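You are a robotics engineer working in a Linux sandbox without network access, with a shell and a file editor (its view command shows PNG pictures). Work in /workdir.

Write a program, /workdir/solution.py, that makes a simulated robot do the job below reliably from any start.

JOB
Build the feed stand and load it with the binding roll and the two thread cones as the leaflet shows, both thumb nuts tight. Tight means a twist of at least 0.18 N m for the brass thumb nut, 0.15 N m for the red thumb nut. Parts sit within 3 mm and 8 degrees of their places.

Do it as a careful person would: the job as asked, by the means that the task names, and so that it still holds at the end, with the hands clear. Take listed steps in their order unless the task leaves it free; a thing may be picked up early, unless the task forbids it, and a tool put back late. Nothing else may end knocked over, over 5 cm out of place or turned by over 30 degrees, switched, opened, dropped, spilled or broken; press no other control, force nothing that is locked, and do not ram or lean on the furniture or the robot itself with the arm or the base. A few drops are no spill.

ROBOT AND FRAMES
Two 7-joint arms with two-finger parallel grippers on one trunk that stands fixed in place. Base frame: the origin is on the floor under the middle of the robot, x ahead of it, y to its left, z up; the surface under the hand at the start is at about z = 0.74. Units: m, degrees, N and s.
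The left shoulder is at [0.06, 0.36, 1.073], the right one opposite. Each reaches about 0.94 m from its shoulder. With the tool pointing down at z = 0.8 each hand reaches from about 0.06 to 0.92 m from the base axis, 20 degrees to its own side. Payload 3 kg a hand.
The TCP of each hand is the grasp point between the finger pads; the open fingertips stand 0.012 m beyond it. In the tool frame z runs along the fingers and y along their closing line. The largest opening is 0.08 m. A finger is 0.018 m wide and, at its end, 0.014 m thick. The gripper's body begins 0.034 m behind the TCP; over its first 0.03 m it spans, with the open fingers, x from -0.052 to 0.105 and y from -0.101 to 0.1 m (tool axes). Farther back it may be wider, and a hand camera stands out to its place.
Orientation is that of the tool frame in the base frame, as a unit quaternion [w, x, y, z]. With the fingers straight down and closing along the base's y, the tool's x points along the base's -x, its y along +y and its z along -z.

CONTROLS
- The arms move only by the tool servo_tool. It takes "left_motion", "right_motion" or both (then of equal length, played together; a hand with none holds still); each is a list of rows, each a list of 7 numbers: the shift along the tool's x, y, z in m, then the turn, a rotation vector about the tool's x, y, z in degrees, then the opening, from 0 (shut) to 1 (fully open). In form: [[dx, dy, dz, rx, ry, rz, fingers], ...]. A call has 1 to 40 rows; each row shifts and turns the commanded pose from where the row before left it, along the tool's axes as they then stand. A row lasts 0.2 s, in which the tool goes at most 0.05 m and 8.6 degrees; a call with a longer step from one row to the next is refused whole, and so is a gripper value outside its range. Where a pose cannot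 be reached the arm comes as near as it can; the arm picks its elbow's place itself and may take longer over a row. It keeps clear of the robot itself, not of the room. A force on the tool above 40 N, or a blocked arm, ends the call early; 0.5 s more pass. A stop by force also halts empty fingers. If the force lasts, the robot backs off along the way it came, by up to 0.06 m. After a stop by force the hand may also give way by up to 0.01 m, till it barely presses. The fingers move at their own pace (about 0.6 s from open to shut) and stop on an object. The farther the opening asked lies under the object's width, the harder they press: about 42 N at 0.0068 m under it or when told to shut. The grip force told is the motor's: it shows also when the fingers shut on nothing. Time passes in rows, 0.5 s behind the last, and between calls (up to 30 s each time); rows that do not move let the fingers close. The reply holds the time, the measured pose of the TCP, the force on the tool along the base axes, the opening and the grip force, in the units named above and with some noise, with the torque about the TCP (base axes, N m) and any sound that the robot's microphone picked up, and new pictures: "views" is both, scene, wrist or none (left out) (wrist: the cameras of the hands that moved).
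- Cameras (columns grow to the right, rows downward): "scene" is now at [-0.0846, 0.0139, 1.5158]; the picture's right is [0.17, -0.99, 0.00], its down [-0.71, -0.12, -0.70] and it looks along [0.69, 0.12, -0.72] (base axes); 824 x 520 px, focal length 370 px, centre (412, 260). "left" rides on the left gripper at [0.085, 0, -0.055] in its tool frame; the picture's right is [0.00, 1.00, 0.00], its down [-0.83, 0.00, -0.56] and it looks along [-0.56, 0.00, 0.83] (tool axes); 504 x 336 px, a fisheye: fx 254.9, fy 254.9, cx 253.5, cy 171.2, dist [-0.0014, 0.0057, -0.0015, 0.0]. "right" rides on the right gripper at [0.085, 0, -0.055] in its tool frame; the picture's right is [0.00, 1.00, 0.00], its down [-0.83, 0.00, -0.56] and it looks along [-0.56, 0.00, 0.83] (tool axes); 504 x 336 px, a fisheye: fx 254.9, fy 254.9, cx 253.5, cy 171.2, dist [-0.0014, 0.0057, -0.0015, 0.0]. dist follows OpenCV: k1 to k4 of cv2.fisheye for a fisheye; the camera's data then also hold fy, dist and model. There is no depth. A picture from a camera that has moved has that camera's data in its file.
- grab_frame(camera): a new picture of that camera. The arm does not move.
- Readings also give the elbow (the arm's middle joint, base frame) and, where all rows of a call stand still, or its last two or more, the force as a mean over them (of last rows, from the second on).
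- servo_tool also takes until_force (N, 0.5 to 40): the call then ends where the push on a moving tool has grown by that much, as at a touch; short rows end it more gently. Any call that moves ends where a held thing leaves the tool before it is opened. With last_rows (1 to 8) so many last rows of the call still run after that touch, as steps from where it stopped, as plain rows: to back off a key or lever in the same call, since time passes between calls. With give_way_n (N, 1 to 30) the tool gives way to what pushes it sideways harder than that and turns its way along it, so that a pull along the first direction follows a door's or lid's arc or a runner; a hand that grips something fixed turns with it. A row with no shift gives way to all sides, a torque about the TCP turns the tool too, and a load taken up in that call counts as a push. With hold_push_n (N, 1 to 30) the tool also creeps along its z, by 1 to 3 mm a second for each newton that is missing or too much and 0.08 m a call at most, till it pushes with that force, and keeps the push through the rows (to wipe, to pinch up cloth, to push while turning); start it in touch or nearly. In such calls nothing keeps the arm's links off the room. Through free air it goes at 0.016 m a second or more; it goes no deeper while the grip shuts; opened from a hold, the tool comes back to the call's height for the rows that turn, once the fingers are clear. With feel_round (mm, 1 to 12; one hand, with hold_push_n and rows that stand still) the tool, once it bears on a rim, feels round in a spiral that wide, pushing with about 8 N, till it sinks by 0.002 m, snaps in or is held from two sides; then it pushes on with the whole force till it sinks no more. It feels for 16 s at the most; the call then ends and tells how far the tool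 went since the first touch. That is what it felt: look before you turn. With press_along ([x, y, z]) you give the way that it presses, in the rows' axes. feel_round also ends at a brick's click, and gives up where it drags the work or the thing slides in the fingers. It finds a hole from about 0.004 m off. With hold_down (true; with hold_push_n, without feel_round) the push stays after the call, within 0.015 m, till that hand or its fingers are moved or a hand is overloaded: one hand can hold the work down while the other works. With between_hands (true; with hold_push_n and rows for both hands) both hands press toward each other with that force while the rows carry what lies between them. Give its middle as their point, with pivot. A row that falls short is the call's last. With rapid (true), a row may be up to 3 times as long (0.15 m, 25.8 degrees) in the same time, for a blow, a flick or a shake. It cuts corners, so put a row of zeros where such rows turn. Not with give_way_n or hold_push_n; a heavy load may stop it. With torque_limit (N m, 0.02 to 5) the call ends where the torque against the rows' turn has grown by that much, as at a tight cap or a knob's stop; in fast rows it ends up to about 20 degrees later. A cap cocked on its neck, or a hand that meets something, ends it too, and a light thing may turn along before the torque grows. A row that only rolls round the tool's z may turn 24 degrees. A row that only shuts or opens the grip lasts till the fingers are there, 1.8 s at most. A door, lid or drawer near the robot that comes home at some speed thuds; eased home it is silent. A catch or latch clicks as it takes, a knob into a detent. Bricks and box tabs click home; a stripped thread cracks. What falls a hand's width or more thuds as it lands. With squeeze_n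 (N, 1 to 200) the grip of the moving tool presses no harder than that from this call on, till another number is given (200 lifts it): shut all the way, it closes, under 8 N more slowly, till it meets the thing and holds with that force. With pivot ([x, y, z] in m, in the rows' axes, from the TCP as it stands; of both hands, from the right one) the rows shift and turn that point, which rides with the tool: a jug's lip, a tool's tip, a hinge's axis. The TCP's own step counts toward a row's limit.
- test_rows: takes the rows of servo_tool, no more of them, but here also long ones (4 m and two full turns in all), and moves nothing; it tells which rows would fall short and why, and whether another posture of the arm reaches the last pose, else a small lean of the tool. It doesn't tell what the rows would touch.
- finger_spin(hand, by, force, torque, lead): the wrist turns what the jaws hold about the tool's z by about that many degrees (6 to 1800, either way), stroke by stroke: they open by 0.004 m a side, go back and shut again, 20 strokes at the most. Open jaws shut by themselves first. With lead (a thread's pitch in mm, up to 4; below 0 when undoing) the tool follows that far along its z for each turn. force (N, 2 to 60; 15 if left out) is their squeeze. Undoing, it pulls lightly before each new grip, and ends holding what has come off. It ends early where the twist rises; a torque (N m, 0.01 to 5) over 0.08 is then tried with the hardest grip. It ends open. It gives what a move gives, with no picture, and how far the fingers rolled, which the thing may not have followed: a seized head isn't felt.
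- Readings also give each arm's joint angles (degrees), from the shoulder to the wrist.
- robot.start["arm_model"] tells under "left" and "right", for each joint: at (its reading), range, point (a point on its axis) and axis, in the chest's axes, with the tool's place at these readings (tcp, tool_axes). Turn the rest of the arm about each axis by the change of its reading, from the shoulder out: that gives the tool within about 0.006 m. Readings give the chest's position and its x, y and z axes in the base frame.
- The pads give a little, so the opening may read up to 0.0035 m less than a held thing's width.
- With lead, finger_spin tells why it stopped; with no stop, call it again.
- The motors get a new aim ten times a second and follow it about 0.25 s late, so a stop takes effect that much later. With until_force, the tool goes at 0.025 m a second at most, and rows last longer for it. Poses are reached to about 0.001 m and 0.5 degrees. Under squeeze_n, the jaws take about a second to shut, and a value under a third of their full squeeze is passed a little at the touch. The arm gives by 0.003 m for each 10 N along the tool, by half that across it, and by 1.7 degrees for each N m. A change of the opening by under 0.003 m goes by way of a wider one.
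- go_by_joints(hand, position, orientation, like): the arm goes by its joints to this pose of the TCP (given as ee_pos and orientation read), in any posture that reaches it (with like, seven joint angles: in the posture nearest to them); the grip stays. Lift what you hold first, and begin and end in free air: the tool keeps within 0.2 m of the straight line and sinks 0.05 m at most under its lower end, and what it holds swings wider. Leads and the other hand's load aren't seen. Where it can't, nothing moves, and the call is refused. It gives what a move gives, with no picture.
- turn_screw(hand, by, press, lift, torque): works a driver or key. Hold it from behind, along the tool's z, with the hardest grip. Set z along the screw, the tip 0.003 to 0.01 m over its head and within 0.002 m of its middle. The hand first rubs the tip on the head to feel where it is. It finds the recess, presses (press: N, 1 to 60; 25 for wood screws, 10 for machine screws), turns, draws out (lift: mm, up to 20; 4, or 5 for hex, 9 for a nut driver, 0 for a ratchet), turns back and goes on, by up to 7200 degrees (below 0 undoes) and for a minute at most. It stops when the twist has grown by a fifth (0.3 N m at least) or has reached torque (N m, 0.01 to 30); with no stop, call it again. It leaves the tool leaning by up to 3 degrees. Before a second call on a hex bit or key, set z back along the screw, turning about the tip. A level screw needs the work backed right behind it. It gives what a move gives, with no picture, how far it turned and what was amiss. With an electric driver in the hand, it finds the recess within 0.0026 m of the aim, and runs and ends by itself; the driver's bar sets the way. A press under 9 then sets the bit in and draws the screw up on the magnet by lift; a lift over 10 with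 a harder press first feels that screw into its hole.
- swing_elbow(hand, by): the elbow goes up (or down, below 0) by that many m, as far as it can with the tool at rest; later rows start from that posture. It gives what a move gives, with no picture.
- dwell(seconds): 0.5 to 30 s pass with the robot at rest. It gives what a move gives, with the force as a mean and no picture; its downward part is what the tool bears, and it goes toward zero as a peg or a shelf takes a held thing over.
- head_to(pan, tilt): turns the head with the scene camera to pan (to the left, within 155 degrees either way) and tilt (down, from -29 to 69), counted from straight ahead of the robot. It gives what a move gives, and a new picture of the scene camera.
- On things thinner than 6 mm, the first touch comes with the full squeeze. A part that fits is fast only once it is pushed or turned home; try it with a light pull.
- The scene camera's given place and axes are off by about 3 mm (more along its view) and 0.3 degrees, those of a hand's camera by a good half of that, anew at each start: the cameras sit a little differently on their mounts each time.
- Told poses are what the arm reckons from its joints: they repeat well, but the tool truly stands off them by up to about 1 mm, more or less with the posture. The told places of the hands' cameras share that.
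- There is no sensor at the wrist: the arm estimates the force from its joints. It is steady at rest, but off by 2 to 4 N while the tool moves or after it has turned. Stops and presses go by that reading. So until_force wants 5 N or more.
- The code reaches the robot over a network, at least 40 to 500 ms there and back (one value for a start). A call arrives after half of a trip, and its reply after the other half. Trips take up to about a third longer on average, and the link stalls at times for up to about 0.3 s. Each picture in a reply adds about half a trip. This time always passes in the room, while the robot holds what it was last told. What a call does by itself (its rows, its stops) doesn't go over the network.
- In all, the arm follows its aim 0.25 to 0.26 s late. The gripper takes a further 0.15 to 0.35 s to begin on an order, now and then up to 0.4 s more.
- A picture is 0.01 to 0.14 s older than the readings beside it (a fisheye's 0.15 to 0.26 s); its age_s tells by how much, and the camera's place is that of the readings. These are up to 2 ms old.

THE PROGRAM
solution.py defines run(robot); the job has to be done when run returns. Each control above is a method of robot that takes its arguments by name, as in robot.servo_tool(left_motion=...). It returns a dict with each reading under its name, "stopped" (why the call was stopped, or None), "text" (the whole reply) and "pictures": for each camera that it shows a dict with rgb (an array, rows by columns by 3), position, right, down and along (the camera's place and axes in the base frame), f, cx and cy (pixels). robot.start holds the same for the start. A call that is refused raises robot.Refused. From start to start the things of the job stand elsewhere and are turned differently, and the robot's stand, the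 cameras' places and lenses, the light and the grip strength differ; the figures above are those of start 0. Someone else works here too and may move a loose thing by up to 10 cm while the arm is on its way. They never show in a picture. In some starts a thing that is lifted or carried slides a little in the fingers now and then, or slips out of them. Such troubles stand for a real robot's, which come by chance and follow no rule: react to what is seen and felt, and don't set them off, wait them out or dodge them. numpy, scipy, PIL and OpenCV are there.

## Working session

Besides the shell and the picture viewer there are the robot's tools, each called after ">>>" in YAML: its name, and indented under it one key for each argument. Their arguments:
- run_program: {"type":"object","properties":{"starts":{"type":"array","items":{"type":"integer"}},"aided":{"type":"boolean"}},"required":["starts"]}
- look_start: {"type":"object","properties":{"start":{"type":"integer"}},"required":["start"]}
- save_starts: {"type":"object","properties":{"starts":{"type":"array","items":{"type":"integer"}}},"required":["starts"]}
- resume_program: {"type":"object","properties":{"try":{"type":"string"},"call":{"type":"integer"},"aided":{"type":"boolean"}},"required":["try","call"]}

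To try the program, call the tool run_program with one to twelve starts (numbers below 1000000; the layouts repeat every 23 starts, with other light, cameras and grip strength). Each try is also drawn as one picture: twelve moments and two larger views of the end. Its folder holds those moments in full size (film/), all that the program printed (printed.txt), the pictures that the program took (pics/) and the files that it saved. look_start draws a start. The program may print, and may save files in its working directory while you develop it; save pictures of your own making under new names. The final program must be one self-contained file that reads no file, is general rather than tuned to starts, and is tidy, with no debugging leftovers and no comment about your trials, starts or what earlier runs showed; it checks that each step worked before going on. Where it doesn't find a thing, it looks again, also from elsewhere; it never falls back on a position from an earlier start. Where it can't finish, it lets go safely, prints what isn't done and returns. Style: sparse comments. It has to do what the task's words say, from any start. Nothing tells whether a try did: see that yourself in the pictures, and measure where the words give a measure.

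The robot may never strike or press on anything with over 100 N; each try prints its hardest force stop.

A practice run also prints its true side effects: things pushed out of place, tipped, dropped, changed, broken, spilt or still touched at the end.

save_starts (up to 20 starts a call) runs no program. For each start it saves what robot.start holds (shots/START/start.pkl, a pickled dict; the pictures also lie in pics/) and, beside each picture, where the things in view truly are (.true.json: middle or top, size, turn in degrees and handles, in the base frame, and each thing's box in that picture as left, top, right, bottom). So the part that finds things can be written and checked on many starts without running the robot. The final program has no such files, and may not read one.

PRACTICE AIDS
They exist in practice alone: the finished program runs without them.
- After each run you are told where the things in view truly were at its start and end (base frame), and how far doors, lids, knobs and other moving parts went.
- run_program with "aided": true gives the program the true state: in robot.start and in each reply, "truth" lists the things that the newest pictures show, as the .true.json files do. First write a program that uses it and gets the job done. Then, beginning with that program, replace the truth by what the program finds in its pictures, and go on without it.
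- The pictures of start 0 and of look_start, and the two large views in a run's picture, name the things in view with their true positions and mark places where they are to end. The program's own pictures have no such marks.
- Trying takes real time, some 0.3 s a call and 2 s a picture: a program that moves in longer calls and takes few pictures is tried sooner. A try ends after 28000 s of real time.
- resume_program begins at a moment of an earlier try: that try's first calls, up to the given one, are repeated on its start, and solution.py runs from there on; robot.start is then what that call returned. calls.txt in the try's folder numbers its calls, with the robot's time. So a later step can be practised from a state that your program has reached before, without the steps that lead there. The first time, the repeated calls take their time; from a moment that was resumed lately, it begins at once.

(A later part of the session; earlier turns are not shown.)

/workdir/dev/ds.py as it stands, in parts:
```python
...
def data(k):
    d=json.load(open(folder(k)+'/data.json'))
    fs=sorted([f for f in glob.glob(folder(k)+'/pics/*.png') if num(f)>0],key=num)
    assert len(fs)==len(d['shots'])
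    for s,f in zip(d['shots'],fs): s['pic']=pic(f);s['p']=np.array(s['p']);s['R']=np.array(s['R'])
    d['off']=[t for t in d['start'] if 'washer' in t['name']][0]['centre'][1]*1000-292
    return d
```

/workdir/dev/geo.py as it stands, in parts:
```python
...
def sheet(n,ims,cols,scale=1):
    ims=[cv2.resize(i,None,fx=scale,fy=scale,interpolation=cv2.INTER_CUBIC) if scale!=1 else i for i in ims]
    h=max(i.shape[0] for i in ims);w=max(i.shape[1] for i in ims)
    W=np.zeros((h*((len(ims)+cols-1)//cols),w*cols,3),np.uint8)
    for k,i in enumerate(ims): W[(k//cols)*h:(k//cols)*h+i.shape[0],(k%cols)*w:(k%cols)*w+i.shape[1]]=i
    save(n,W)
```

```bash
cd /workdir; cat src/a_geometry.py src/b_shapes.py src/c_vision.py; cat dev/lib.py dev/ds.py dev/geo.py
```

```text
"""Builds the feed stand from the kit on the table. Lengths are in mm and angles in degrees."""
import cv2
import numpy as np
from scipy.spatial.transform import Rotation

UP = np.array([0., 0., 1.])
DOWN = np.diag([-1., 1., -1.])


# ---------------------------------------------------------------- geometry

def turn(x=0., y=0., z=0.):
    return Rotation.from_rotvec([x, y, z], degrees=True).as_matrix()


def pose(place=(0, 0, 0), axes=np.eye(3)):
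    T = np.eye(4)
    T[:3, :3], T[:3, 3] = axes, place
    return T


def apply(T, points):
    return np.asarray(points, float) @ T[:3, :3].T + T[:3, 3]


def shifted(T, by):
    return pose(T[:3, 3] + by, T[:3, :3])


def raised(T, by):
    return shifted(T, by * UP)


def unit(v):
    return v / np.maximum(np.linalg.norm(v, axis=-1, keepdims=True), 1e-9)


def dot(a, b):
    return (a * b).sum(-1)


def angle(a, b):
    return np.degrees(np.arccos(np.clip(dot(a, b), -1, 1)))


def swing(a, b):
    """Rotation vector of the shortest turn from direction a to direction b."""
    return unit(np.cross(a, b) + [1e-7, 0, 0]) * angle(a, b)


def tilt(T):
    return angle(T[:3, 2], UP)


def heading(v):
    return np.degrees(np.arctan2(v[1], v[0]))


def apart(a, b):
    return np.hypot(a[0] - b[0], a[1] - b[1])


def grid(*axes):
    return np.stack(np.meshgrid(*axes, indexing='ij'), -1).reshape(-1, len(axes))


def ramp(x, zero, one):
    return np.clip((x - zero) / (one - zero), 0, 1)


def hidden(points, eye, columns):
    """Which points lie behind upright cylinders (x, y, radius, bottom, top), seen from the eye."""
    if not len(columns):
        return np.zeros(len(points), bool)
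    ray = (eye - points)[:, None]
    rise = np.where(abs(ray[..., 2]) < 1e-3, 1e-3, ray[..., 2])
    a, b = ((columns[:, k] - points[:, None, 2]) / rise for k in (3, 4))
    first, last = np.maximum(np.minimum(a, b), 0), np.minimum(np.maximum(a, b), 1)
    to, flat = columns[:, :2] - points[:, None, :2], ray[..., :2]
    along = np.clip(dot(to, flat) / (dot(flat, flat) + 1e-9), first, last)
    return ((first < last) & (np.linalg.norm(to - along[..., None] * flat, axis=2) < columns[:, 2])).any(1)


# ---------------------------------------------------------------- shapes

RED, ORANGE, YELLOW, GREEN, BLUE, WOOD, BLACK, WHITE, STEEL, MAT, ANY = range(11)


class Shape:
    """A body of turned and square pieces, with its origin in the middle of its foot.

    edges: place, direction, normals of the two faces, colour. skin: place, normal, colour.
    """

    def __init__(self):
        self.edges, self.skin = np.zeros((0, 13)), np.zeros((0, 7))
        self.walls, self.slabs = [], np.zeros((0, 5))
        self.round = True

    def _add(self, name, colour, *columns):
        rows = np.hstack(np.broadcast_arrays(*columns)).reshape(-1, 3 * len(columns))
        setattr(self, name, np.vstack([getattr(self, name), np.c_[rows, np.full(len(rows), colour)]]))

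    def turned(self, colour, *profile, at=(0, 0)):
        """Adds a piece by its (radius, height) profile, from the top outward and down."""
        profile, centre = np.array(profile, float), np.r_[at, 0]
        steps = np.diff(profile, axis=0)
        normals = unit(np.c_[-steps[:, 1], steps[:, 0]])

        def spokes(count):
            a = (np.arange(count) + 0.5) * 2 * np.pi / count
            return np.c_[np.cos(a), np.sin(a), 0 * a]

        for k, (r, z) in enumerate(profile[1:-1]):
            out = spokes(int(np.clip(3 * r, 16, 72)))
            faces = [out * n[0] + UP * n[1] for n in normals[k:k + 2]]
            self._add('edges', colour, centre + out * r + UP * z, np.cross(UP, out), *faces)
        for a, b, n in zip(profile, profile[1:], normals):
            length = np.linalg.norm(b - a)
            if n[0] > -0.5 and length > 2.5:
                for r, z in np.linspace(a, b, int(length / 20) + 3)[1:-1]:
                    out = spokes(12)
                    self._add('skin', colour, centre + out * r + UP * z, out * n[0] + UP * n[1])
            if n[0] > 0.5:
                if length > 5:
                    self.walls.append((centre, a, b, n, colour))
                cuts = np.linspace(a, b, int(length / 22) + 2)
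                for top, foot in zip(cuts, cuts[1:]):
                    self.slabs = np.vstack([self.slabs, [*at, max(top[0], foot[0]), foot[1], top[1]]])
        self.round &= not any(at)
        return self

    def square(self, colour, width, length, foot, top, at=(0, 0), hole=False):
        centre, half, e = np.r_[at, (foot + top) / 2], np.array([width, length, top - foot]) / 2, np.eye(3)
        for k in range(3):
            i, j = (k + 1) % 3, (k + 2) % 3
            run = np.linspace(-0.85, 0.85, int(np.clip(half[k] / 2, 5, 36)))[:, None] * e[k]
            for a, b in grid([-1, 1], [-1, 1]):
                place, faces = centre + half * (run + a * e[i] + b * e[j]), [a * e[i], b * e[j]]
                if not hole:
                    self._add('edges', colour, place, e[k], *faces)
                elif faces[0][2] + faces[1][2] > 0:
                    self._add('edges', colour, place, e[k], UP, UP - sum(faces))
            if not hole and min(half[i], half[j]) * 15 > max(half[i], half[j]):
                spots = grid(*[np.linspace(-0.6, 0.6, int(np.clip(half[m] / 15, 2, 6))) for m in (i, j)]) @ e[[i, j]]
                for a in (-1, 1):
                    self._add('skin', colour, centre + half * (spots + a * e[k]), a * e[k])
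        if not hole and width < 50:
            cuts = np.linspace(foot, top, int((top - foot) / 22) + 2)
            self.slabs = np.vstack([self.slabs] + [[*at, width / 2, a, b] for a, b in zip(cuts, cuts[1:])])
        self.round = False
        return self

    def outline(self, eye):
        """Edges seen from the eye: place, direction, outward side (zero for a crease), colour."""
        place, run, one, two, colour = np.split(self.edges, [3, 6, 9, 12], axis=1)
        sight = unit(eye - place)
        front = np.c_[dot(one, sight), dot(two, sight)] > 0.02
        across = unit(np.cross(run, sight))
        out = across * np.sign(dot(across, one + two))[:, None] * ~front.all(1, keepdims=True)
        found = [np.hstack([place, run, out, colour])[front.any(1)]]
        for centre, a, b, n, colour in self.walls:
            to = eye - centre
            reach = (a[0] - n[1] / n[0] * (to[2] - a[1])) / max(np.hypot(*to[:2]), 1e-6)
            if abs(reach) < 0.95:
                for side in np.arctan2(to[1], to[0]) + np.array([-1, 1]) * np.arccos(reach):
                    out = np.array([np.cos(side), np.sin(side), 0])
                    ends = [centre + out * r + UP * z for r, z in (a, b)]
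                    line = np.linspace(*ends, int(np.clip(abs(a[1] - b[1]) / 2.5, 5, 24)) + 2)[1:-1]
                    rest = np.r_[unit(ends[0] - ends[1]), out * n[0] + UP * n[1], colour]
                    found.append(np.c_[line, np.tile(rest, (len(line), 1))])
        return self._unhidden(np.vstack(found), eye)

    def surface(self, eye):
        return self._unhidden(self.skin[dot(self.skin[:, 3:6], unit(eye - self.skin[:, :3])) > 0.25], eye)

    def _unhidden(self, rows, eye):
        lifted = rows[:, :3] + 1.5 * unit(eye - rows[:, :3])
        return rows[~hidden(lifted, eye, self.slabs * [1, 1, 0.87, 1, 1])]

    def columns(self, T):
        """Upright cylinders that enclose the body at this pose."""
        s, c = np.sin(np.radians(tilt(T))), abs(T[2, 2])
        half, r = (self.slabs[:, 4] - self.slabs[:, 3]) / 2, self.slabs[:, 2]
        middle = apply(T, np.c_[self.slabs[:, :2], self.slabs[:, 3] + half])
        rise = r * s + half * c
        return np.c_[middle[:, :2], np.hypot(r, half * s), middle[:, 2] - rise, middle[:, 2] + rise]

    @property
    def height(self):
        return self.slabs[:, 4].max()

    @property
    def radius(self):
        return (np.hypot(*self.slabs[:, :2].T) + self.slabs[:, 2]).max()

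    def rested(self, place, axes, level):
        """The pose with its middle over a place and its lowest point on a level."""
        T = pose(np.r_[place[:2], 0] - axes[:, 2] * self.height / 2, axes)
        return raised(T, level - apply(T, self.edges[:, :3])[:, 2].min())


def ring(colour, hole, radius, height):
    return Shape().turned(colour, (hole, height - 2), (hole, height), (radius, height), (radius, 0), (hole, 0), (hole, 2))


def flange(colour, hub, flat, height):
    return Shape().turned(colour, (4.7, height - 2), (4.7, height), (flat, height), (hub, height - hub + flat), (hub, 3),
                          (60, 3), (60, 0), (4.7, 0))


def cone(colour):
    return (Shape().turned(colour, (12, 84), (17.5, 84), (26, 8), (22, 3))
            .turned(ANY, (9.5, 88), (9.5, 90), (12, 90), (12.3, 84)).turned(ANY, (22, 3), (22, 0), (19, 0), (19, 2)))


def pin():
    return Shape().turned(STEEL, (0, 84), (3.4, 84), (4, 83), (4, 1), (3.4, 0), (0, 0))


def mast():
    return Shape().square(STEEL, 12, 12, 0, 168).turned(STEEL, (0, 180.5), (3, 180.5), (3, 168))


def spring():
    return Shape().turned(STEEL, (0, 16), (8, 16), (8, 0), (0, 0))


# ---------------------------------------------------------------- pictures

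def hand_pieces(opening):
    """Corners of the fingers and the palm in the tool frame."""
    finger = np.array([(0, 12), (14, 12), (0, -6), (16, -6), (12, -34), (29, -24), (29, -34)], float)
    fingers = [np.array([(x, side * (opening / 2 + y), z) for y, z in finger for x in (-9.5, 9.5)]) for side in (-1, 1)]
    return fingers + [grid([-23, 23], np.linspace(-101, 101, 15), [-34, -60])]


def sample(image, pixels):
    flat = pixels.reshape(-1, pixels.shape[-2], 2).astype(np.float32)
    found = cv2.remap(image, flat[..., 0], flat[..., 1], cv2.INTER_LINEAR)
    return found.reshape(pixels.shape[:-1] + image.shape[2:])


class View:
    """A picture of a hand's camera, with its colours taken relative to the mat."""

    def __init__(self, picture, tool, opening, mount, mat_colour=None):
        u, _, v = np.linalg.svd(np.array([picture[k] for k in ('right', 'down', 'along')], float).T)
        self.told = pose(1000 * np.array(picture['position']), u @ v)
        self.mount, self.tool = mount, tool
        self.focal, self.lens = np.array([picture['f'], picture['fy']]), picture['dist']
        self.centre = np.array([picture['cx'], picture['cy']]) - 0.5
        rgb = np.asarray(picture['rgb'], np.float32)
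        self.clear = np.zeros(rgb.shape[:2], np.float32)
        cv2.circle(self.clear, self.centre.astype(int).tolist(), 272, 1, -1)
        self.clear[:3] = self.clear[-3:] = self.clear[:, :3] = self.clear[:, -3:] = 0
        for corners in hand_pieces(opening):
            hull = cv2.convexHull(self.project(apply(tool, corners)).astype(np.int32))
            cv2.fillConvexPoly(self.clear, hull, 0)
            cv2.polylines(self.clear, [hull], True, 0, 5)
        logs = np.log(cv2.GaussianBlur(rgb, (0, 0), 0.8) + 8)
        self.mat_colour = self._mat_colour(logs, mat_colour)
        self.image = np.sqrt(cv2.GaussianBlur(rgb, (0, 0), 0.6) + 8) * np.exp(-self.mat_colour / 2)
        self.colours = self._classes(logs - self.mat_colour)

    @property
    def camera(self):
        return self.told @ self.mount

    @property
    def eye(self):
        return self.camera[:3, 3]

    def project(self, points):
        camera = self.camera
        q = (points - camera[:3, 3]) @ camera[:3, :3]
        r = np.hypot(q[..., 0], q[..., 1]) + 1e-9
        a = np.arctan2(r, q[..., 2])
        bent = a * np.polyval([*self.lens[::-1], 1], a * a)
        return self.centre + self.focal * q[..., :2] * (bent / r)[..., None]

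    def slopes(self, points):
        """Pixels of the points, and how they move with each coordinate."""
        pixels = self.project(points[:, None] + 0.1 * np.eye(4, 3, -1))
        return pixels[:, 0], 10 * (pixels[:, 1:] - pixels[:, :1])

    def shows(self, points):
        return sample(self.clear, self.project(points)) > 0.9

    def _mat_colour(self, logs, before):
        spots = grid(np.arange(560, 870, 8.), np.arange(-340, 450, 8.), [MAT_TOP])
        spots = spots[self.shows(spots)]
        if len(spots) < 50:
            return before if before is not None else np.median(logs.reshape(-1, 3), 0)
        seen = sample(logs, self.project(spots))
        colour = np.median(seen, 0) if before is None else before
        for _ in range(3):
            off = seen - colour
            alike = (np.ptp(off, axis=1) < 0.07) & (abs(off[:, 1]) < 0.45)
            if alike.sum() > 30:
                colour = np.median(seen[alike], 0)
        return colour

    def _classes(self, logs):
        red, blue, light = logs[..., 0] - logs[..., 1], logs[..., 2] - logs[..., 1], logs.max(2)

        def near(r, b, reach):
            return ramp(np.hypot(red - r, blue - b), 1.25 * reach, 0.75 * reach)

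        grey = near(0.02, 0.03, 0.16)
        plain = (near(0, 0, 0.07) * (abs(light) < 0.4) * self.clear).astype(np.float32)
        around = cv2.blur(plain * light, (71, 71)) / (cv2.blur(plain, (71, 71)) + 0.03)
        mat = near(0, 0, 0.11) * ramp(abs(light - around), 0.35, 0.15)
        blue_base, wood = near(-0.21, 0.25, 0.17), near(0.23, -0.23, 0.17)
        maps = [ramp(red, 0.5, 0.7) * ramp(blue, -0.45, -0.3),
                near(0.52, -0.7, 0.25),
                ramp(blue, -0.45, -0.65) * ramp(red + 0.5 * blue, 0.15, 0.0),
                ramp(red, -0.2, -0.35) * ramp(blue, -0.05, -0.2),
                blue_base,
                wood,
                ramp(light, -0.5, -0.75) * near(0.02, 0.05, 0.3),
                grey * ramp(light - around + 3 * red, 0.1, 0.3),
                near(0.02, 0.05, 0.2) * (1 - mat),
                mat,
                np.full_like(red, 0.5)]
        return np.vstack(maps).astype(np.float32)

    def colour(self, pixels, classes):
        """How well the pixels match their colour classes."""
        rows = np.clip(pixels[..., 1], 0, len(self.clear) - 1) + classes * len(self.clear)
        return sample(self.colours, np.stack([pixels[..., 0], rows], -1))

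    def features(self, shape, T, others, kind='outline'):
        """The shape's outline or surface points that this picture shows, in the base frame."""
        rows = getattr(shape, kind)(apply(np.linalg.inv(T), self.eye))
        count = len(rows)
        rows[:, :3] = apply(T, rows[:, :3])
        for k in range(3, rows.shape[1] - 1, 3):
            rows[:, k:k + 3] = rows[:, k:k + 3] @ T[:3, :3].T
        if count:
            rows = rows[self.shows(rows[:, :3]) & ~hidden(rows[:, :3], self.eye, others)]
        return rows, len(rows) / max(count, 1)


def edge_frames(view, rows):
    """Pixels, slopes and image normals of outline points, and which of them border the body."""
    pixels, slopes = view.slopes(rows[:, :3])
    run = unit(np.einsum('ni,nij->nj', rows[:, 3:6], slopes))
    normals = run[:, ::-1] * [1, -1]
    outward = dot(normals, np.einsum('ni,nij->nj', rows[:, 6:9], slopes))
    return pixels, slopes, normals * np.where(outward < 0, -1, 1)[:, None], outward != 0


def likeness(shape, T, views, others, shifts=np.zeros((1, 3))):
    """How well the shape matches the pictures at each shift of its pose, from 0 to about 1."""
    total, weight = np.zeros(len(shifts)), 0.1
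    for view in views:
        rows, share = view.features(shape, T, others)
        skin, _ = view.features(shape, T, others, 'surface')
        skin = skin[skin[:, 6] != ANY]
        if share < 0.3 or not len(skin):
            continue
        rows = rows[::len(rows) // 100 + 1]
        pixels, slopes, normals, rim = edge_frames(view, rows)
        pixels = pixels + np.einsum('si,nij->snj', shifts, slopes)
        inner, outer = pixels - 1.5 * normals, pixels + 1.5 * normals
        step = np.linalg.norm(sample(view.image, inner) - sample(view.image, outer), axis=2)
        border = (view.colour(inner, rows[:, 9]) - view.colour(outer, rows[:, 9])) * rim
        pixels, slopes = view.slopes(skin[:, :3])
        filled = view.colour(pixels + np.einsum('si,nij->snj', shifts, slopes), skin[:, 6])
        score = ramp(step, 0.03, 0.2).mean(1) + border.sum(1) / max(rim.sum(), 1) + filled.mean(1)
        trust = share * min(1, 250 / np.linalg.norm(T[:3, 3] - view.eye))
        total, weight = total + trust * score / 2.5, weight + trust
    return total / weight


def search(shape, T, views, others, span, step):
    """The best match within a level square around the pose."""
    line = np.arange(-span, span + 0.01, step)
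    shifts = grid(line, line, [0])
    scores = likeness(shape, T, views, others, shifts)
    return scores.max(), shifted(T, shifts[scores.argmax()])


def edge_offsets(view, rows, window):
    """How far the nearest fitting edge lies from each outline point, in pixels along its normal."""
    pixels, slopes, normals, rim = edge_frames(view, rows)
    steps = np.arange(-window - 2, window + 2.01, 0.5)
    line = pixels[:, None] + steps[:, None] * normals[:, None]
    aside = (normals[:, ::-1] * [1, -1])[:, None]
    profile = sum(sample(view.image, line + k * aside) for k in (-1, 0, 1)) / 3
    slope = np.linalg.norm(profile[:, 4:-2] - profile[:, 2:-4], axis=2)
    own = view.colour(line, rows[:, 9:])
    inner, outer = own[:, :-6], own[:, 6:]
    fitting = 0.15 + np.where(rim[:, None], inner * (1 - 0.7 * outer), inner * outer)
    steps = steps[3:-3]
    peaks = np.zeros(slope.shape, bool)
    peaks[:, 1:-1] = (slope[:, 1:-1] >= slope[:, 2:]) & (slope[:, 1:-1] > slope[:, :-2])
    best = (peaks * np.sqrt(slope) * fitting * np.exp(-(steps / window) ** 2)).argmax(1).clip(1, len(steps) - 2)
    n = np.arange(len(rows))
    before, peak, after = (slope[n, best + k] for k in (-1, 0, 1))
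    offsets = steps[best] + (0.25 * (before - after) / np.minimum(before - 2 * peak + after, -1e-6)).clip(-0.5, 0.5)
    weights = peaks[n, best] * ramp(peak, 0.012, 0.06) * ramp(fitting[n, best], 0.1, 0.5) * np.where(rim, 1, 0.5)
    return offsets, weights, np.einsum('nij,nj->ni', slopes, normals)


def refine(shape, T, views, others, spread, mount=None, windows=(4, 3, 2, 2, 1.5)):
    """Fits the pose to the edges in the pictures, and with it the camera's mount if one is given.

    spread: how far the pose may be off in x, y, z and about them. Also gives the share of edges that fit.
    """
    spread = np.r_[spread, [2, 2, 2, 0.4, 0.4, 0.4] if mount is not None else []]
    prior, moved, share = np.diag(1 / np.maximum(spread, 1e-3) ** 2), np.zeros(len(spread)), 0
    for window in windows:
        middle, found = apply(T, UP * shape.height / 2), []
        for view in views:
            rows, _ = view.features(shape, T, others)
            if len(rows) < 8:
                continue
            offsets, weights, by_place = edge_offsets(view, rows, window)
            by = [by_place, np.radians(np.cross(rows[:, :3] - middle, by_place))]
            if mount is not None:
                axes = view.camera[:3, :3]
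                by += [-by_place @ axes, -np.radians(np.cross(rows[:, :3] - view.eye, by_place)) @ axes]
            found.append(np.column_stack([offsets, weights, *by]))
        if not found:
            return T, 0
        offsets, weights, by = np.split(np.vstack(found), [1, 2], axis=1)
        change = np.zeros(len(spread))
        for _ in range(6):
            misses = offsets - by @ change[:, None]
            trust = weights / (1 + (misses / (0.25 * window)) ** 2)
            change = np.linalg.solve(by.T @ (trust * by) + prior, (by.T @ (trust * offsets))[:, 0] - prior @ moved)
        share = np.mean((abs(misses) < 0.8) & (weights > 0.1))
        moved += change
        T = pose(middle + change[:3], turn(*change[3:6])) @ shifted(T, -middle)
        if mount is not None:
            mount[:] = mount @ pose(change[6:9], turn(*change[9:]))
    return T, share

import sys,glob,os
sys.path.insert(0,'/workdir/dev')
from ds import *
for _f in sorted(glob.glob('/workdir/src/[a-z]_*.py')): exec(compile(open(_f).read(),_f,'exec'))
MAT_TOP=752
NONE=np.zeros((0,5))
def views_of(d):
    out={}
    for side in ('left','right'):
        mount=np.eye(4);col=None;out[side]=[]
        for s in d['shots']:
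            if s['side']!=side: continue
            v=View(s['pic'],pose(s['p'],s['R']),80,mount,col);col=v.mat_colour;v.rgb=s['pic']['rgb'];v.tag=s['tag'];out[side].append(v)
    return out
def overlay(v,items,others=NONE,size=320,box=None,pad=8):
    R=[v.features(sh,T,others)[0] for sh,T in items];R=np.vstack(R)
    if not len(R): return np.zeros((size,size,3),np.uint8)
    uv=v.project(R[:,:3]);b=uv if box is None else v.project(box)
    c=(b.min(0)+b.max(0))/2;h=(b.max(0)-b.min(0)).max()/2+pad;k=size/2/h
    M=np.array([[-k,0,size/2+k*c[0]],[0,-k,size/2+k*c[1]]])
    im=cv2.warpAffine((255*(v.rgb/255.)**0.7).astype(np.uint8),M,(size,size),flags=cv2.INTER_CUBIC)
    for q,r in zip(uv@M[:,:2].T+M[:,2],R): cv2.circle(im,tuple(int(a) for a in np.round(q)),1,(255,0,255) if r[6:9].any() else (0,255,255),-1)
    return im
PAL=np.array([(255,0,0),(255,140,0),(255,255,0),(0,200,0),(0,80,255),(150,100,50),(0,0,0),(255,255,255),(255,0,255),(120,160,150)],float)
def classes(v):
    m=v.colours.reshape(11,*v.clear.shape)[:10].copy();m[8]*=0.6;m[9]*=0.5
    im=np.where((m.max(0)>0.3)[...,None],PAL[m.argmax(0)],70)*(0.4+0.6*v.clear[...,None])
    return im.astype(np.uint8)[::-1,::-1]
import json,glob,sys,numpy as np
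from PIL import Image
sys.path.insert(0,'/workdir/dev')
from geo import save,sheet
def folder(k): return glob.glob('/workdir/runs/01[678]_start%d'%(k+23))[0]
def num(f): return int(f.split('/')[-1].split('_')[0])
def pic(f):
    p=json.load(open(f.replace('.png','.json')));p['rgb']=np.array(Image.open(f).convert('RGB'));return p
def data(k):
    d=json.load(open(folder(k)+'/data.json'))
    fs=sorted([f for f in glob.glob(folder(k)+'/pics/*.png') if num(f)>0],key=num)
    assert len(fs)==len(d['shots'])
    for s,f in zip(d['shots'],fs): s['pic']=pic(f);s['p']=np.array(s['p']);s['R']=np.array(s['R'])
    d['off']=[t for t in d['start'] if 'washer' in t['name']][0]['centre'][1]*1000-292
    return d
import json, pickle, numpy as np, cv2
from PIL import Image
def load(path):
    p=json.load(open(path.replace('.png','.json')))
    p['rgb']=np.array(Image.open(path).convert('RGB'))
    return p
def axes(p):
    R=np.array([p['right'],p['down'],p['along']],float)
    u,_,vt=np.linalg.svd(R); return u@vt
def project(p,P):
    P=np.asarray(P,float)
    q=(P-np.asarray(p['position']))@axes(p).T
    if p.get('model')=='fisheye':
        r=np.hypot(q[...,0],q[...,1]); th=np.arctan2(r,q[...,2]); k=p['dist']
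        t2=th*th
        d=th*(1+t2*(k[0]+t2*(k[1]+t2*(k[2]+t2*k[3]))))/np.maximum(r,1e-9)
        return np.stack([p['cx']+p['f']*d*q[...,0],p['cy']+p['fy']*d*q[...,1]],-1)
    return np.stack([p['cx']+p['f']*q[...,0]/q[...,2],p['cy']+p['f']*q[...,1]/q[...,2]],-1)
def ray(p,uv):
    uv=np.asarray(uv,float)
    x=(uv[...,0]-p['cx'])/p['f']; y=(uv[...,1]-p['cy'])/p.get('fy',p['f'])
    if p.get('model')=='fisheye':
        d=np.hypot(x,y); th=d.copy(); k=p['dist']
        for _ in range(6):
            t2=th*th; th=d/(1+t2*(k[0]+t2*(k[1]+t2*(k[2]+t2*k[3]))))
        s=np.sin(th)/np.maximum(d,1e-9)
        v=np.stack([x*s,y*s,np.cos(th)],-1)
    else:
        v=np.stack([x,y,np.ones_like(x)],-1); v/=np.linalg.norm(v,axis=-1,keepdims=True)
    return v@axes(p)
def onz(p,uv,z):
    r=ray(p,uv); o=np.asarray(p['position'])
    return o+r*((z-o[2])/r[...,2])[...,None]
def tri(obs):
    A=np.zeros((3,3));b=np.zeros(3)
    for p,uv in obs:
        r=ray(p,uv);M=np.eye(3)-np.outer(r,r);A+=M;b+=M@np.asarray(p['position'])
    X=np.linalg.solve(A,b)
    return X,[np.round(project(p,X)-uv,1).tolist() for p,uv in obs]
def plane(p,o,u,v,w,h,res):
    a,b=np.meshgrid(np.arange(int(w/res))*res,np.arange(int(h/res))*res)
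    P=np.asarray(o)+a[...,None]*np.asarray(u)+b[...,None]*np.asarray(v)
    m=project(p,P).astype(np.float32)
    return cv2.remap(p['rgb'],m[...,0],m[...,1],cv2.INTER_CUBIC)
def top(p,z,x0,x1,y0,y1,res):
    return plane(p,[x1,y1,z],[0,-1,0],[-1,0,0],y1-y0,x1-x0,res)
def save(n,im): Image.fromarray(np.ascontiguousarray(im)).save('/workdir/pics/'+n+'.png')
def sheet(n,ims,cols,scale=1):
    ims=[cv2.resize(i,None,fx=scale,fy=scale,interpolation=cv2.INTER_CUBIC) if scale!=1 else i for i in ims]
    h=max(i.shape[0] for i in ims);w=max(i.shape[1] for i in ims)
    W=np.zeros((h*((len(ims)+cols-1)//cols),w*cols,3),np.uint8)
    for k,i in enumerate(ims): W[(k//cols)*h:(k//cols)*h+i.shape[0],(k%cols)*w:(k%cols)*w+i.shape[1]]=i
    save(n,W)
```

```bash
cd /workdir; cat dev/exp016.py; echo -----; cat dev/exp009.py; echo ----; cat dev/nut2.py
```

```text
import json
import numpy as np
from scipy.spatial.transform import Rotation as Rot
DOWN=np.diag([-1.,1,-1])
def rot(v): return Rot.from_rotvec(v,degrees=True).as_matrix()
def Rz(a): return rot([0,0,a])
class Arm:
    def __init__(s,robot,side):
        s.robot=robot;s.side=side;s.sign=1 if side=='left' else -1;s.sh=np.array([60,360*s.sign,1073.]);s.read(robot.start);s.g=80
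    def read(s,r):
        s.r=r;s.p=1000*np.array(r[s.side+'_ee_pos']);s.R=Rot.from_quat(r[s.side+'_orientation'],scalar_first=True).as_matrix()
    def az(s,p): return np.degrees(np.arctan2(p[1]-s.sh[1],p[0]-s.sh[0]))
    def split(s,p,R):
        ax=np.cross([0,0,-1],R[:,2]);n=np.linalg.norm(ax);t=ax/max(n,1e-9)*np.degrees(np.arctan2(n,-R[2,2]))
        M=rot(-t)@R@DOWN;mid=s.az(p)-45*s.sign
        return np.r_[p,t[:2],(np.degrees(np.arctan2(M[1,0],M[0,0]))-mid+180)%360-180+mid]
    def rows(s,p,R,step=45):
        a,b=s.split(s.p,s.R),s.split(p,R)
        n=int(max(1,np.ceil(np.linalg.norm((b-a)[:3])/step),np.ceil(np.linalg.norm((b-a)[3:])/8)))
        out=[];pc,Rc=s.p,s.R
        for q in np.linspace(a,b,n+1)[1:]:
            Rn=rot([q[3],q[4],0])@Rz(q[5])@DOWN
            out.append([*map(float,Rc.T@(q[:3]-pc)/1000),*map(float,Rot.from_matrix(Rc.T@Rn).as_rotvec(degrees=True)),s.g/80]);pc,Rc=q[:3],Rn
        return out
    def go(s,p,R):
        rows=s.rows(np.array(p,float),R)+[[0]*6+[s.g/80]]
        while rows:
            s.read(s.robot.servo_tool(**{s.side+'_motion':rows[:40]},views='none'));rows=rows[40:]
            if s.r['stopped']: print('STOP',s.side,p,s.r['stopped']);break
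        log.append((s.side,list(map(float,p)),s.p.round(1).tolist(),s.r[s.side+'_joint angles'],s.r[s.side+'_elbow']))
    def shot(s,tag):
        r=s.robot.grab_frame(camera=s.side);shots.append(dict(tag=tag,side=s.side,p=s.p.tolist(),R=s.R.tolist(),truth=r.get('truth'),position=list(map(float,r['pictures'][s.side]['position']))))
log=[];shots=[]
def run(robot):
    L=Arm(robot,'left');R=Arm(robot,'right')
    off=[t for t in robot.start['truth'] if 'washer' in t['name']][0]['centre'][1]*1000-292
    B=np.array([695,60+off,0])
    park=lambda A:A.go([430,380*A.sign,1100],Rz(0)@DOWN)
    park(R)
    for A in (L,R):
        s=A.sign
        for x,y,yaw in ((580,130,0),(580,380,0),(770,330,-90),(770,150,70)):
            A.go([x,B[1]+s*y,1020],Rz(s*yaw)@DOWN);A.shot('survey')
        for rel,z,dy in ((80,990,40),(80,905,40),(0,905,40),(-80,905,40),(-160,905,40)):
            p=B+[0,s*dy,z];A.go(p,Rz(A.az(p)+s*rel)@DOWN);A.shot('calib')
        for rel,z,dy in ((-50,865,100),(20,865,22)):
            p=B+[0,s*dy,z];A.go(p,Rz(A.az(p)+s*rel)@DOWN);A.shot('low')
        A.go(B+[0,s*100,1020],DOWN)
        if s>0:
            t=robot.test_rows(left_motion=A.rows(np.array([950,300,800.]),DOWN,step=200));log.append({k:v for k,v in t.items() if k!='truth'})
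            t=robot.test_rows(left_motion=A.rows(np.array([750,300,800.]),DOWN,step=200));log.append({k:v for k,v in t.items() if k!='truth'})
        park(A)
    json.dump(dict(shots=shots,log=log,start=robot.start['truth']),open('data.json','w'),default=str)
-----
import numpy as np
from scipy.spatial.transform import Rotation as Rot
DOWN=np.array([[-1.,0,0],[0,1,0],[0,0,-1]])
def Rz(a): return Rot.from_euler('z',a,degrees=True).as_matrix()
def Ry(a): return Rot.from_euler('y',a,degrees=True).as_matrix()
def Rx(a): return Rot.from_euler('x',a,degrees=True).as_matrix()
def q2R(q): return Rot.from_quat([q[1],q[2],q[3],q[0]]).as_matrix()
class Arm:
    def __init__(s,robot,side):
        s.robot=robot;s.side=side;s.r=robot.start;s.sync();s.g=min(1,s.r[side+'_opening']/0.08)
    def sync(s):
        s.p=np.array(s.r[s.side+'_ee_pos']);s.R=q2R(s.r[s.side+'_orientation'])
    def rows(s,p,R,g,step=0.04,turn=8):
        p=np.array(p,float)
        rv=Rot.from_matrix(s.R.T@R).as_rotvec(degrees=True)
        n=int(max(1,np.ceil(np.linalg.norm(p-s.p)/step),np.ceil(np.linalg.norm(rv)/turn)))
        out=[];Rc=s.R;dR=Rot.from_rotvec(rv/n,degrees=True).as_matrix()
        for i in range(n):
            out.append([float(v) for v in [*(Rc.T@(p-s.p)/n),*(rv/n),g]]);Rc=Rc@dR
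        s.g=g
        return out
    def go(s,p=None,R=None,g=None,step=0.04,turn=8,views='none',hold=0,**kw):
        p=s.p if p is None else np.array(p);R=s.R if R is None else R
        rows=s.rows(p,R,s.g if g is None else g,step,turn)
        rows+=[[0,0,0,0,0,0,s.g]]*hold
        while rows:
            s.r=s.robot.servo_tool(**{s.side+'_motion':rows[:40]},views=views if len(rows)<=40 else 'none',**kw);rows=rows[40:]
            if s.r['stopped']:
                print('stopped',s.r['stopped']);break
        s.sync()
        return s.r
    def say(s,p,R):
        print(s.side,s.r['time_s'],'err',((s.p-p)*1000).round(1),Rot.from_matrix(s.R@R.T).as_rotvec(degrees=True).round(2),s.r[s.side+'_joint angles'],s.r[s.side+'_ft_force'],s.r[s.side+'_elbow'],s.r[s.side+'_opening'])
    def cam(s,c,R,**kw):
        return s.go(np.array(c)-R@np.array([0.085,0,-0.055]),R,**kw)
    def shot(s):
        return s.robot.grab_frame(camera=s.side)
def short(A,tag):
    r=A.r;s=A.side
    print(tag,r['time_s'],(A.p*1000).round(1),'F',r[s+'_ft_force'],'w',r[s+'_opening'],r[s+'_grasp_force'],[l for l in r['text'].split('\n') if not l.split(':')[0].startswith(('time','left_','right_','chest','head')) and 'joints allow' not in l])
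def truth(r,name):
    print('   ',[(t['centre'],t['tilt'],t['foot_top_z']) for t in r.get('truth',[]) if name in t['name']])
def run(robot):
    L=Arm(robot,'left');R=Arm(robot,'right')
    off=[t for t in robot.start['truth'] if 'washer' in t['name']][0]['centre'][1]*1000-292
    six=off<-10
    E={'left':[-.3,-1.1,-.7] if six else [-1.26,.87,0],'right':[-1.15,.55,-.7]}
    def go(A,p,yaw=0,g=None,tilt=0,**k):
        A.go((np.array(p,float)+E[A.side])/1000,Rz(yaw)@Ry(-tilt)@DOWN if abs(yaw)<170 else Ry(-tilt)@Rz(yaw)@DOWN,g=None if g is None else g/80,**k)
    def pick(A,p,w,H=880,yaw=0,sq=20,tilt=0):
        go(A,[p[0],p[1],H],yaw,w,tilt);go(A,[p[0],p[1],p[2]+20],yaw,tilt=tilt,hold=1);go(A,p,yaw,tilt=tilt,step=0.01,hold=1);A.shot()
        A.go(g=0,squeeze_n=sq,hold=3);short(A,'grip')
        go(A,[p[0],p[1],p[2]+25],yaw,tilt=tilt,step=0.01);go(A,[p[0],p[1],H],yaw,tilt=tilt,hold=1);A.shot()
    def place(A,p,z0,w,name,H=880,yaw=0,tilt=0,F=8):
        go(A,[p[0],p[1],H],yaw,tilt=tilt);go(A,[p[0],p[1],z0+4],yaw,tilt=tilt,hold=1);go(A,[p[0],p[1],z0],yaw,tilt=tilt,hold=2);truth(A.shot(),name)
        go(A,p,yaw,tilt=tilt,step=0.004,until_force=F);short(A,name)
        if w is None: return
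        A.go(g=w/80,hold=3);A.go([A.p[0],A.p[1],H/1000],hold=1);truth(A.shot(),name)
    B=np.array([695,60+off])
    if six:
        R.go([0.5,-0.4,1.1]);S=B+[0,100]
        pick(L,[593,245,780],40);place(L,[*(B+[-55,30]),778],822,35,'roller')
        pick(L,[720,242,769],70);place(L,[*S,808],850,65,'washer')
        pick(L,[753,429,768.5],60,yaw=0);place(L,[*S,808],858,55,'white')
        pick(L,[820-33*np.cos(np.radians(-20)),248-33*np.sin(np.radians(-20)),777],36,yaw=70,sq=40)
        c=S+Rz(70)[:2,:2]@[-13.5,33]
        place(L,[*c,807],870,34,'roll',yaw=70,H=890)
        go(L,[*(S+Rz(70)[:2,:2]@[-70,0]),890],70,60);go(L,[*(S+Rz(70)[:2,:2]@[-70,0]),801],70,hold=1);truth(L.shot(),'roll')
        go(L,[*(S+Rz(70)[:2,:2]@[-44,0]),801],70,step=0.003,until_force=7);short(L,'push')
        go(L,[*(S+Rz(70)[:2,:2]@[-55,0]),801],70);go(L,[*(S+Rz(70)[:2,:2]@[-55,0]),880],70,hold=1);truth(L.shot(),'roll')
        pick(L,[590,363,768.5],55);place(L,[*S,808],858,50,'yellow')
        pick(L,[653,272,775],35,sq=10);place(L,[*S,822],856,30,'spring')
        pick(L,[566.3,121.1,767],50);place(L,[*S,840],857,None,'spring',F=6)
        for i in range(3):
            L.r=robot.finger_spin(hand='left',by=720,force=15,torque=0.25,lead=1.25);L.sync();short(L,'spin');truth(L.shot(),'spring')
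        go(L,[*S,900],g=80,hold=1);L.shot()
    else:
        L.go([0.5,0.3,1.1]);P=[B+[-18,-22],B+[-18,-120]]
        for y,s in zip((-155,-207),P):
            pick(R,[593,y,822],30,H=940,yaw=90 );place(R,[*s,828],856,25,'pin',H=940,yaw=90)
        for y,s in zip((-168,-256),P):
            pick(R,[825+10,y,770],78,H=900,tilt=0);place(R,[*s,820],862,72,'plate',H=900)
        for y,s in zip((-168,-256),P):
            pick(R,[747,y,770],70,H=900,sq=10);place(R,[*s,820],862,66,'pad',H=900)
        for q,s in zip(((555,27),(648,-335)),P):
            pick(R,[*q,786],50,H=920,yaw=90 if q[1]<0 else 0);place(R,[*s,825],888,45,'holder',H=920,yaw=90)
        for q,s in zip(((777,-366,832),(655,-420,820)),P):
            pick(R,q,60,H=990,yaw=0);place(R,[*s,870],934,55,'cone',H=990,yaw=0)
        pick(R,[844,-338,910],35,H=1075,sq=40);place(R,[*(B+[46.5,-71]),912],955,30,'xx',H=1075,F=12)
        go(R,[600,-300,1100],g=80)
        go(L,[700,250,1050],-90);go(L,[800,181,1000],-179.99,tilt=18)
        pick(L,[863.5,181,782],36,H=860,yaw=-179.99,tilt=18)
        go(L,[800,181,1000],-179.99,tilt=18)
        place(L,[*(B+[46.5,-71]),930],970,36,'xx',H=1000,yaw=-179.99,tilt=18,F=10)
----
from nut1 import *
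fs=sorted(glob.glob('runs/015_start6/pics/*_left.png'),key=num)[-17:]
S=[]
for k,f in enumerate(fs):
    p=load(f)
    p,x,ims=measure(f,dict(x=693.2,y=104.8,z=[845.3,844.5][k] if k<2 else 844.3,r=14,rh=5,X=694,Y=106,R=58.6,rb=15))
    a=np.radians(np.arange(200,280,0.125));zz=np.linspace(1,-7,40)
    P=np.stack([x['x']+15.3*np.cos(a)[None]+0*zz[:,None],x['y']+15.3*np.sin(a)[None]+0*zz[:,None],x['z']+zz[:,None]+0*a[None]],-1)/1000
    m=project(p,P).astype(np.float32)
    s=cv2.remap(p['rgb'],m[...,0],m[...,1],cv2.INTER_CUBIC);S.append(s)
    g=s[22:36].astype(float);g=(g[...,0]/g[...,1]).mean(0);g-=g.mean()
    print(k,round(x['z'],2),np.round(np.degrees(np.angle((g*np.hanning(len(g))*np.exp(18j*a)).sum()))/18,1))
S=np.concatenate(S);save('a',cv2.resize((255*(S/255.)**0.6).astype(np.uint8),None,fx=1,fy=1))
```

View /workdir/start0/pics/000_scene.png

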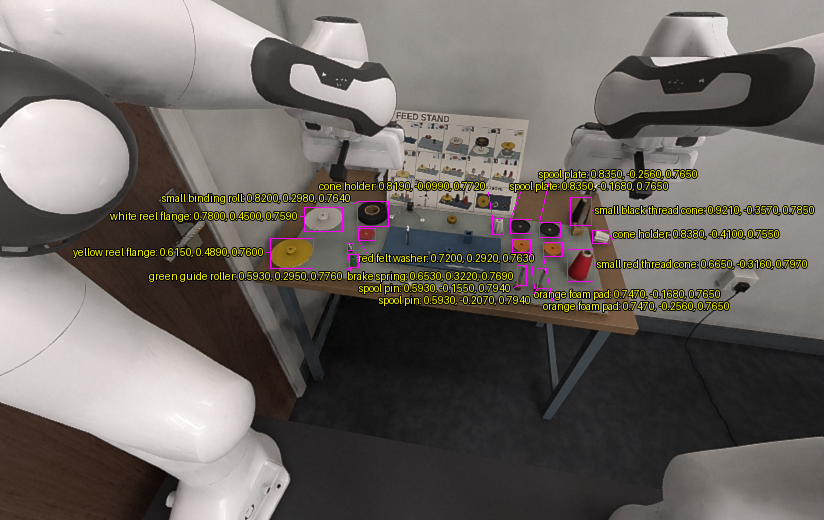

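```bash
cd /workdir; cat > dev/t1.py <<'E'
from lib import *
d=data(0)
ims=[(255*(s['pic']['rgb']/255.)**0.7).astype(np.uint8)[::-1,::-1] for s in d['shots']]
sheet('a',[ims[k] for k in (0,1,2,3,4,9,11,12,13,14,15,21)],3)
for t in d['start']: print(t)
E
cd dev; python t1.py; ls ../runs/005_start6/pics | head -40
```

```text
{'name': 'red felt washer', 'centre': [0.72, 0.292, 0.763], 'size': [0.05, 0.05, 0.004], 'yaw': -90.0, 'tilt': 0, 'foot_top_z': [0.761, 0.765]}
{'name': 'white reel flange', 'centre': [0.78, 0.45, 0.759], 'size': [0.12, 0.12, 0.015], 'yaw': 119.0, 'tilt': 0, 'foot_top_z': [0.752, 0.767]}
{'name': 'small binding roll', 'centre': [0.82, 0.298, 0.764], 'size': [0.096, 0.096, 0.025], 'yaw': -90.0, 'tilt': 0, 'foot_top_z': [0.752, 0.777]}
{'name': 'yellow reel flange', 'centre': [0.615, 0.489, 0.76], 'size': [0.12, 0.12, 0.017], 'yaw': 170.0, 'tilt': 0, 'foot_top_z': [0.752, 0.769]}
{'name': 'brake spring', 'centre': [0.653, 0.322, 0.769], 'size': [0.016, 0.016, 0.016], 'yaw': -90.0, 'tilt': 0, 'foot_top_z': [0.761, 0.777]}
{'name': 'green guide roller', 'centre': [0.593, 0.295, 0.776], 'size': [0.022, 0.022, 0.03], 'yaw': -90.0, 'tilt': 0, 'foot_top_z': [0.761, 0.791]}
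{'name': 'spool pin', 'centre': [0.593, -0.155, 0.794], 'size': [0.008, 0.008, 0.084], 'yaw': -90.0, 'tilt': 0, 'foot_top_z': [0.752, 0.836]}
{'name': 'spool plate', 'centre': [0.835, -0.168, 0.765], 'size': [0.06, 0.06, 0.008], 'yaw': -90.0, 'tilt': 0, 'foot_top_z': [0.761, 0.769]}
{'name': 'orange foam pad', 'centre': [0.747, -0.168, 0.765], 'size': [0.051, 0.051, 0.008], 'yaw': -90.0, 'tilt': 0, 'foot_top_z': [0.761, 0.769]}
{'name': 'cone holder', 'centre': [0.838, -0.41, 0.755], 'size': [0.035, 0.035, 0.04], 'yaw': -167.0, 'tilt': 96, 'foot_top_z': [0.731, 0.778]}
{'name': 'small black thread cone', 'centre': [0.921, -0.357, 0.785], 'size': [0.052, 0.052, 0.09], 'yaw': -27.0, 'tilt': 0, 'foot_top_z': [0.74, 0.83]}
{'name': 'spool pin', 'centre': [0.593, -0.207, 0.794], 'size': [0.008, 0.008, 0.084], 'yaw': -90.0, 'tilt': 0, 'foot_top_z': [0.752, 0.836]}
{'name': 'spool plate', 'centre': [0.835, -0.256, 0.765], 'size': [0.06, 0.06, 0.008], 'yaw': -90.0, 'tilt': 0, 'foot_top_z': [0.761, 0.769]}
{'name': 'orange foam pad', 'centre': [0.747, -0.256, 0.765], 'size': [0.051, 0.051, 0.008], 'yaw': -90.0, 'tilt': 0, 'foot_top_z': [0.761, 0.769]}
{'name': 'cone holder', 'centre': [0.819, -0.099, 0.772], 'size': [0.035, 0.035, 0.04], 'yaw': 46.0, 'tilt': 0, 'foot_top_z': [0.752, 0.792]}
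{'name': 'small red thread cone', 'centre': [0.665, -0.316, 0.797], 'size': [0.052, 0.052, 0.09], 'yaw': 133.0, 'tilt': 0, 'foot_top_z': [0.752, 0.842]}
000_left.json
000_left.png
000_right.json
000_right.png
000_scene.json
000_scene.png
003_left.json
003_left.png
006_left.json
006_left.png
008_left.json
008_left.png
010_left.json
010_left.png
013_left.json
013_left.png
015_left.json
015_left.png
017_left.json
017_left.png
021_left.json
021_left.png
023_left.json
023_left.png
026_left.json
026_left.png
028_left.json
028_left.png
030_left.json
030_left.png
033_left.json
033_left.png
035_left.json
035_left.png
038_left.json
038_left.png
040_left.json
040_left.png
042_left.json
042_left.png
```

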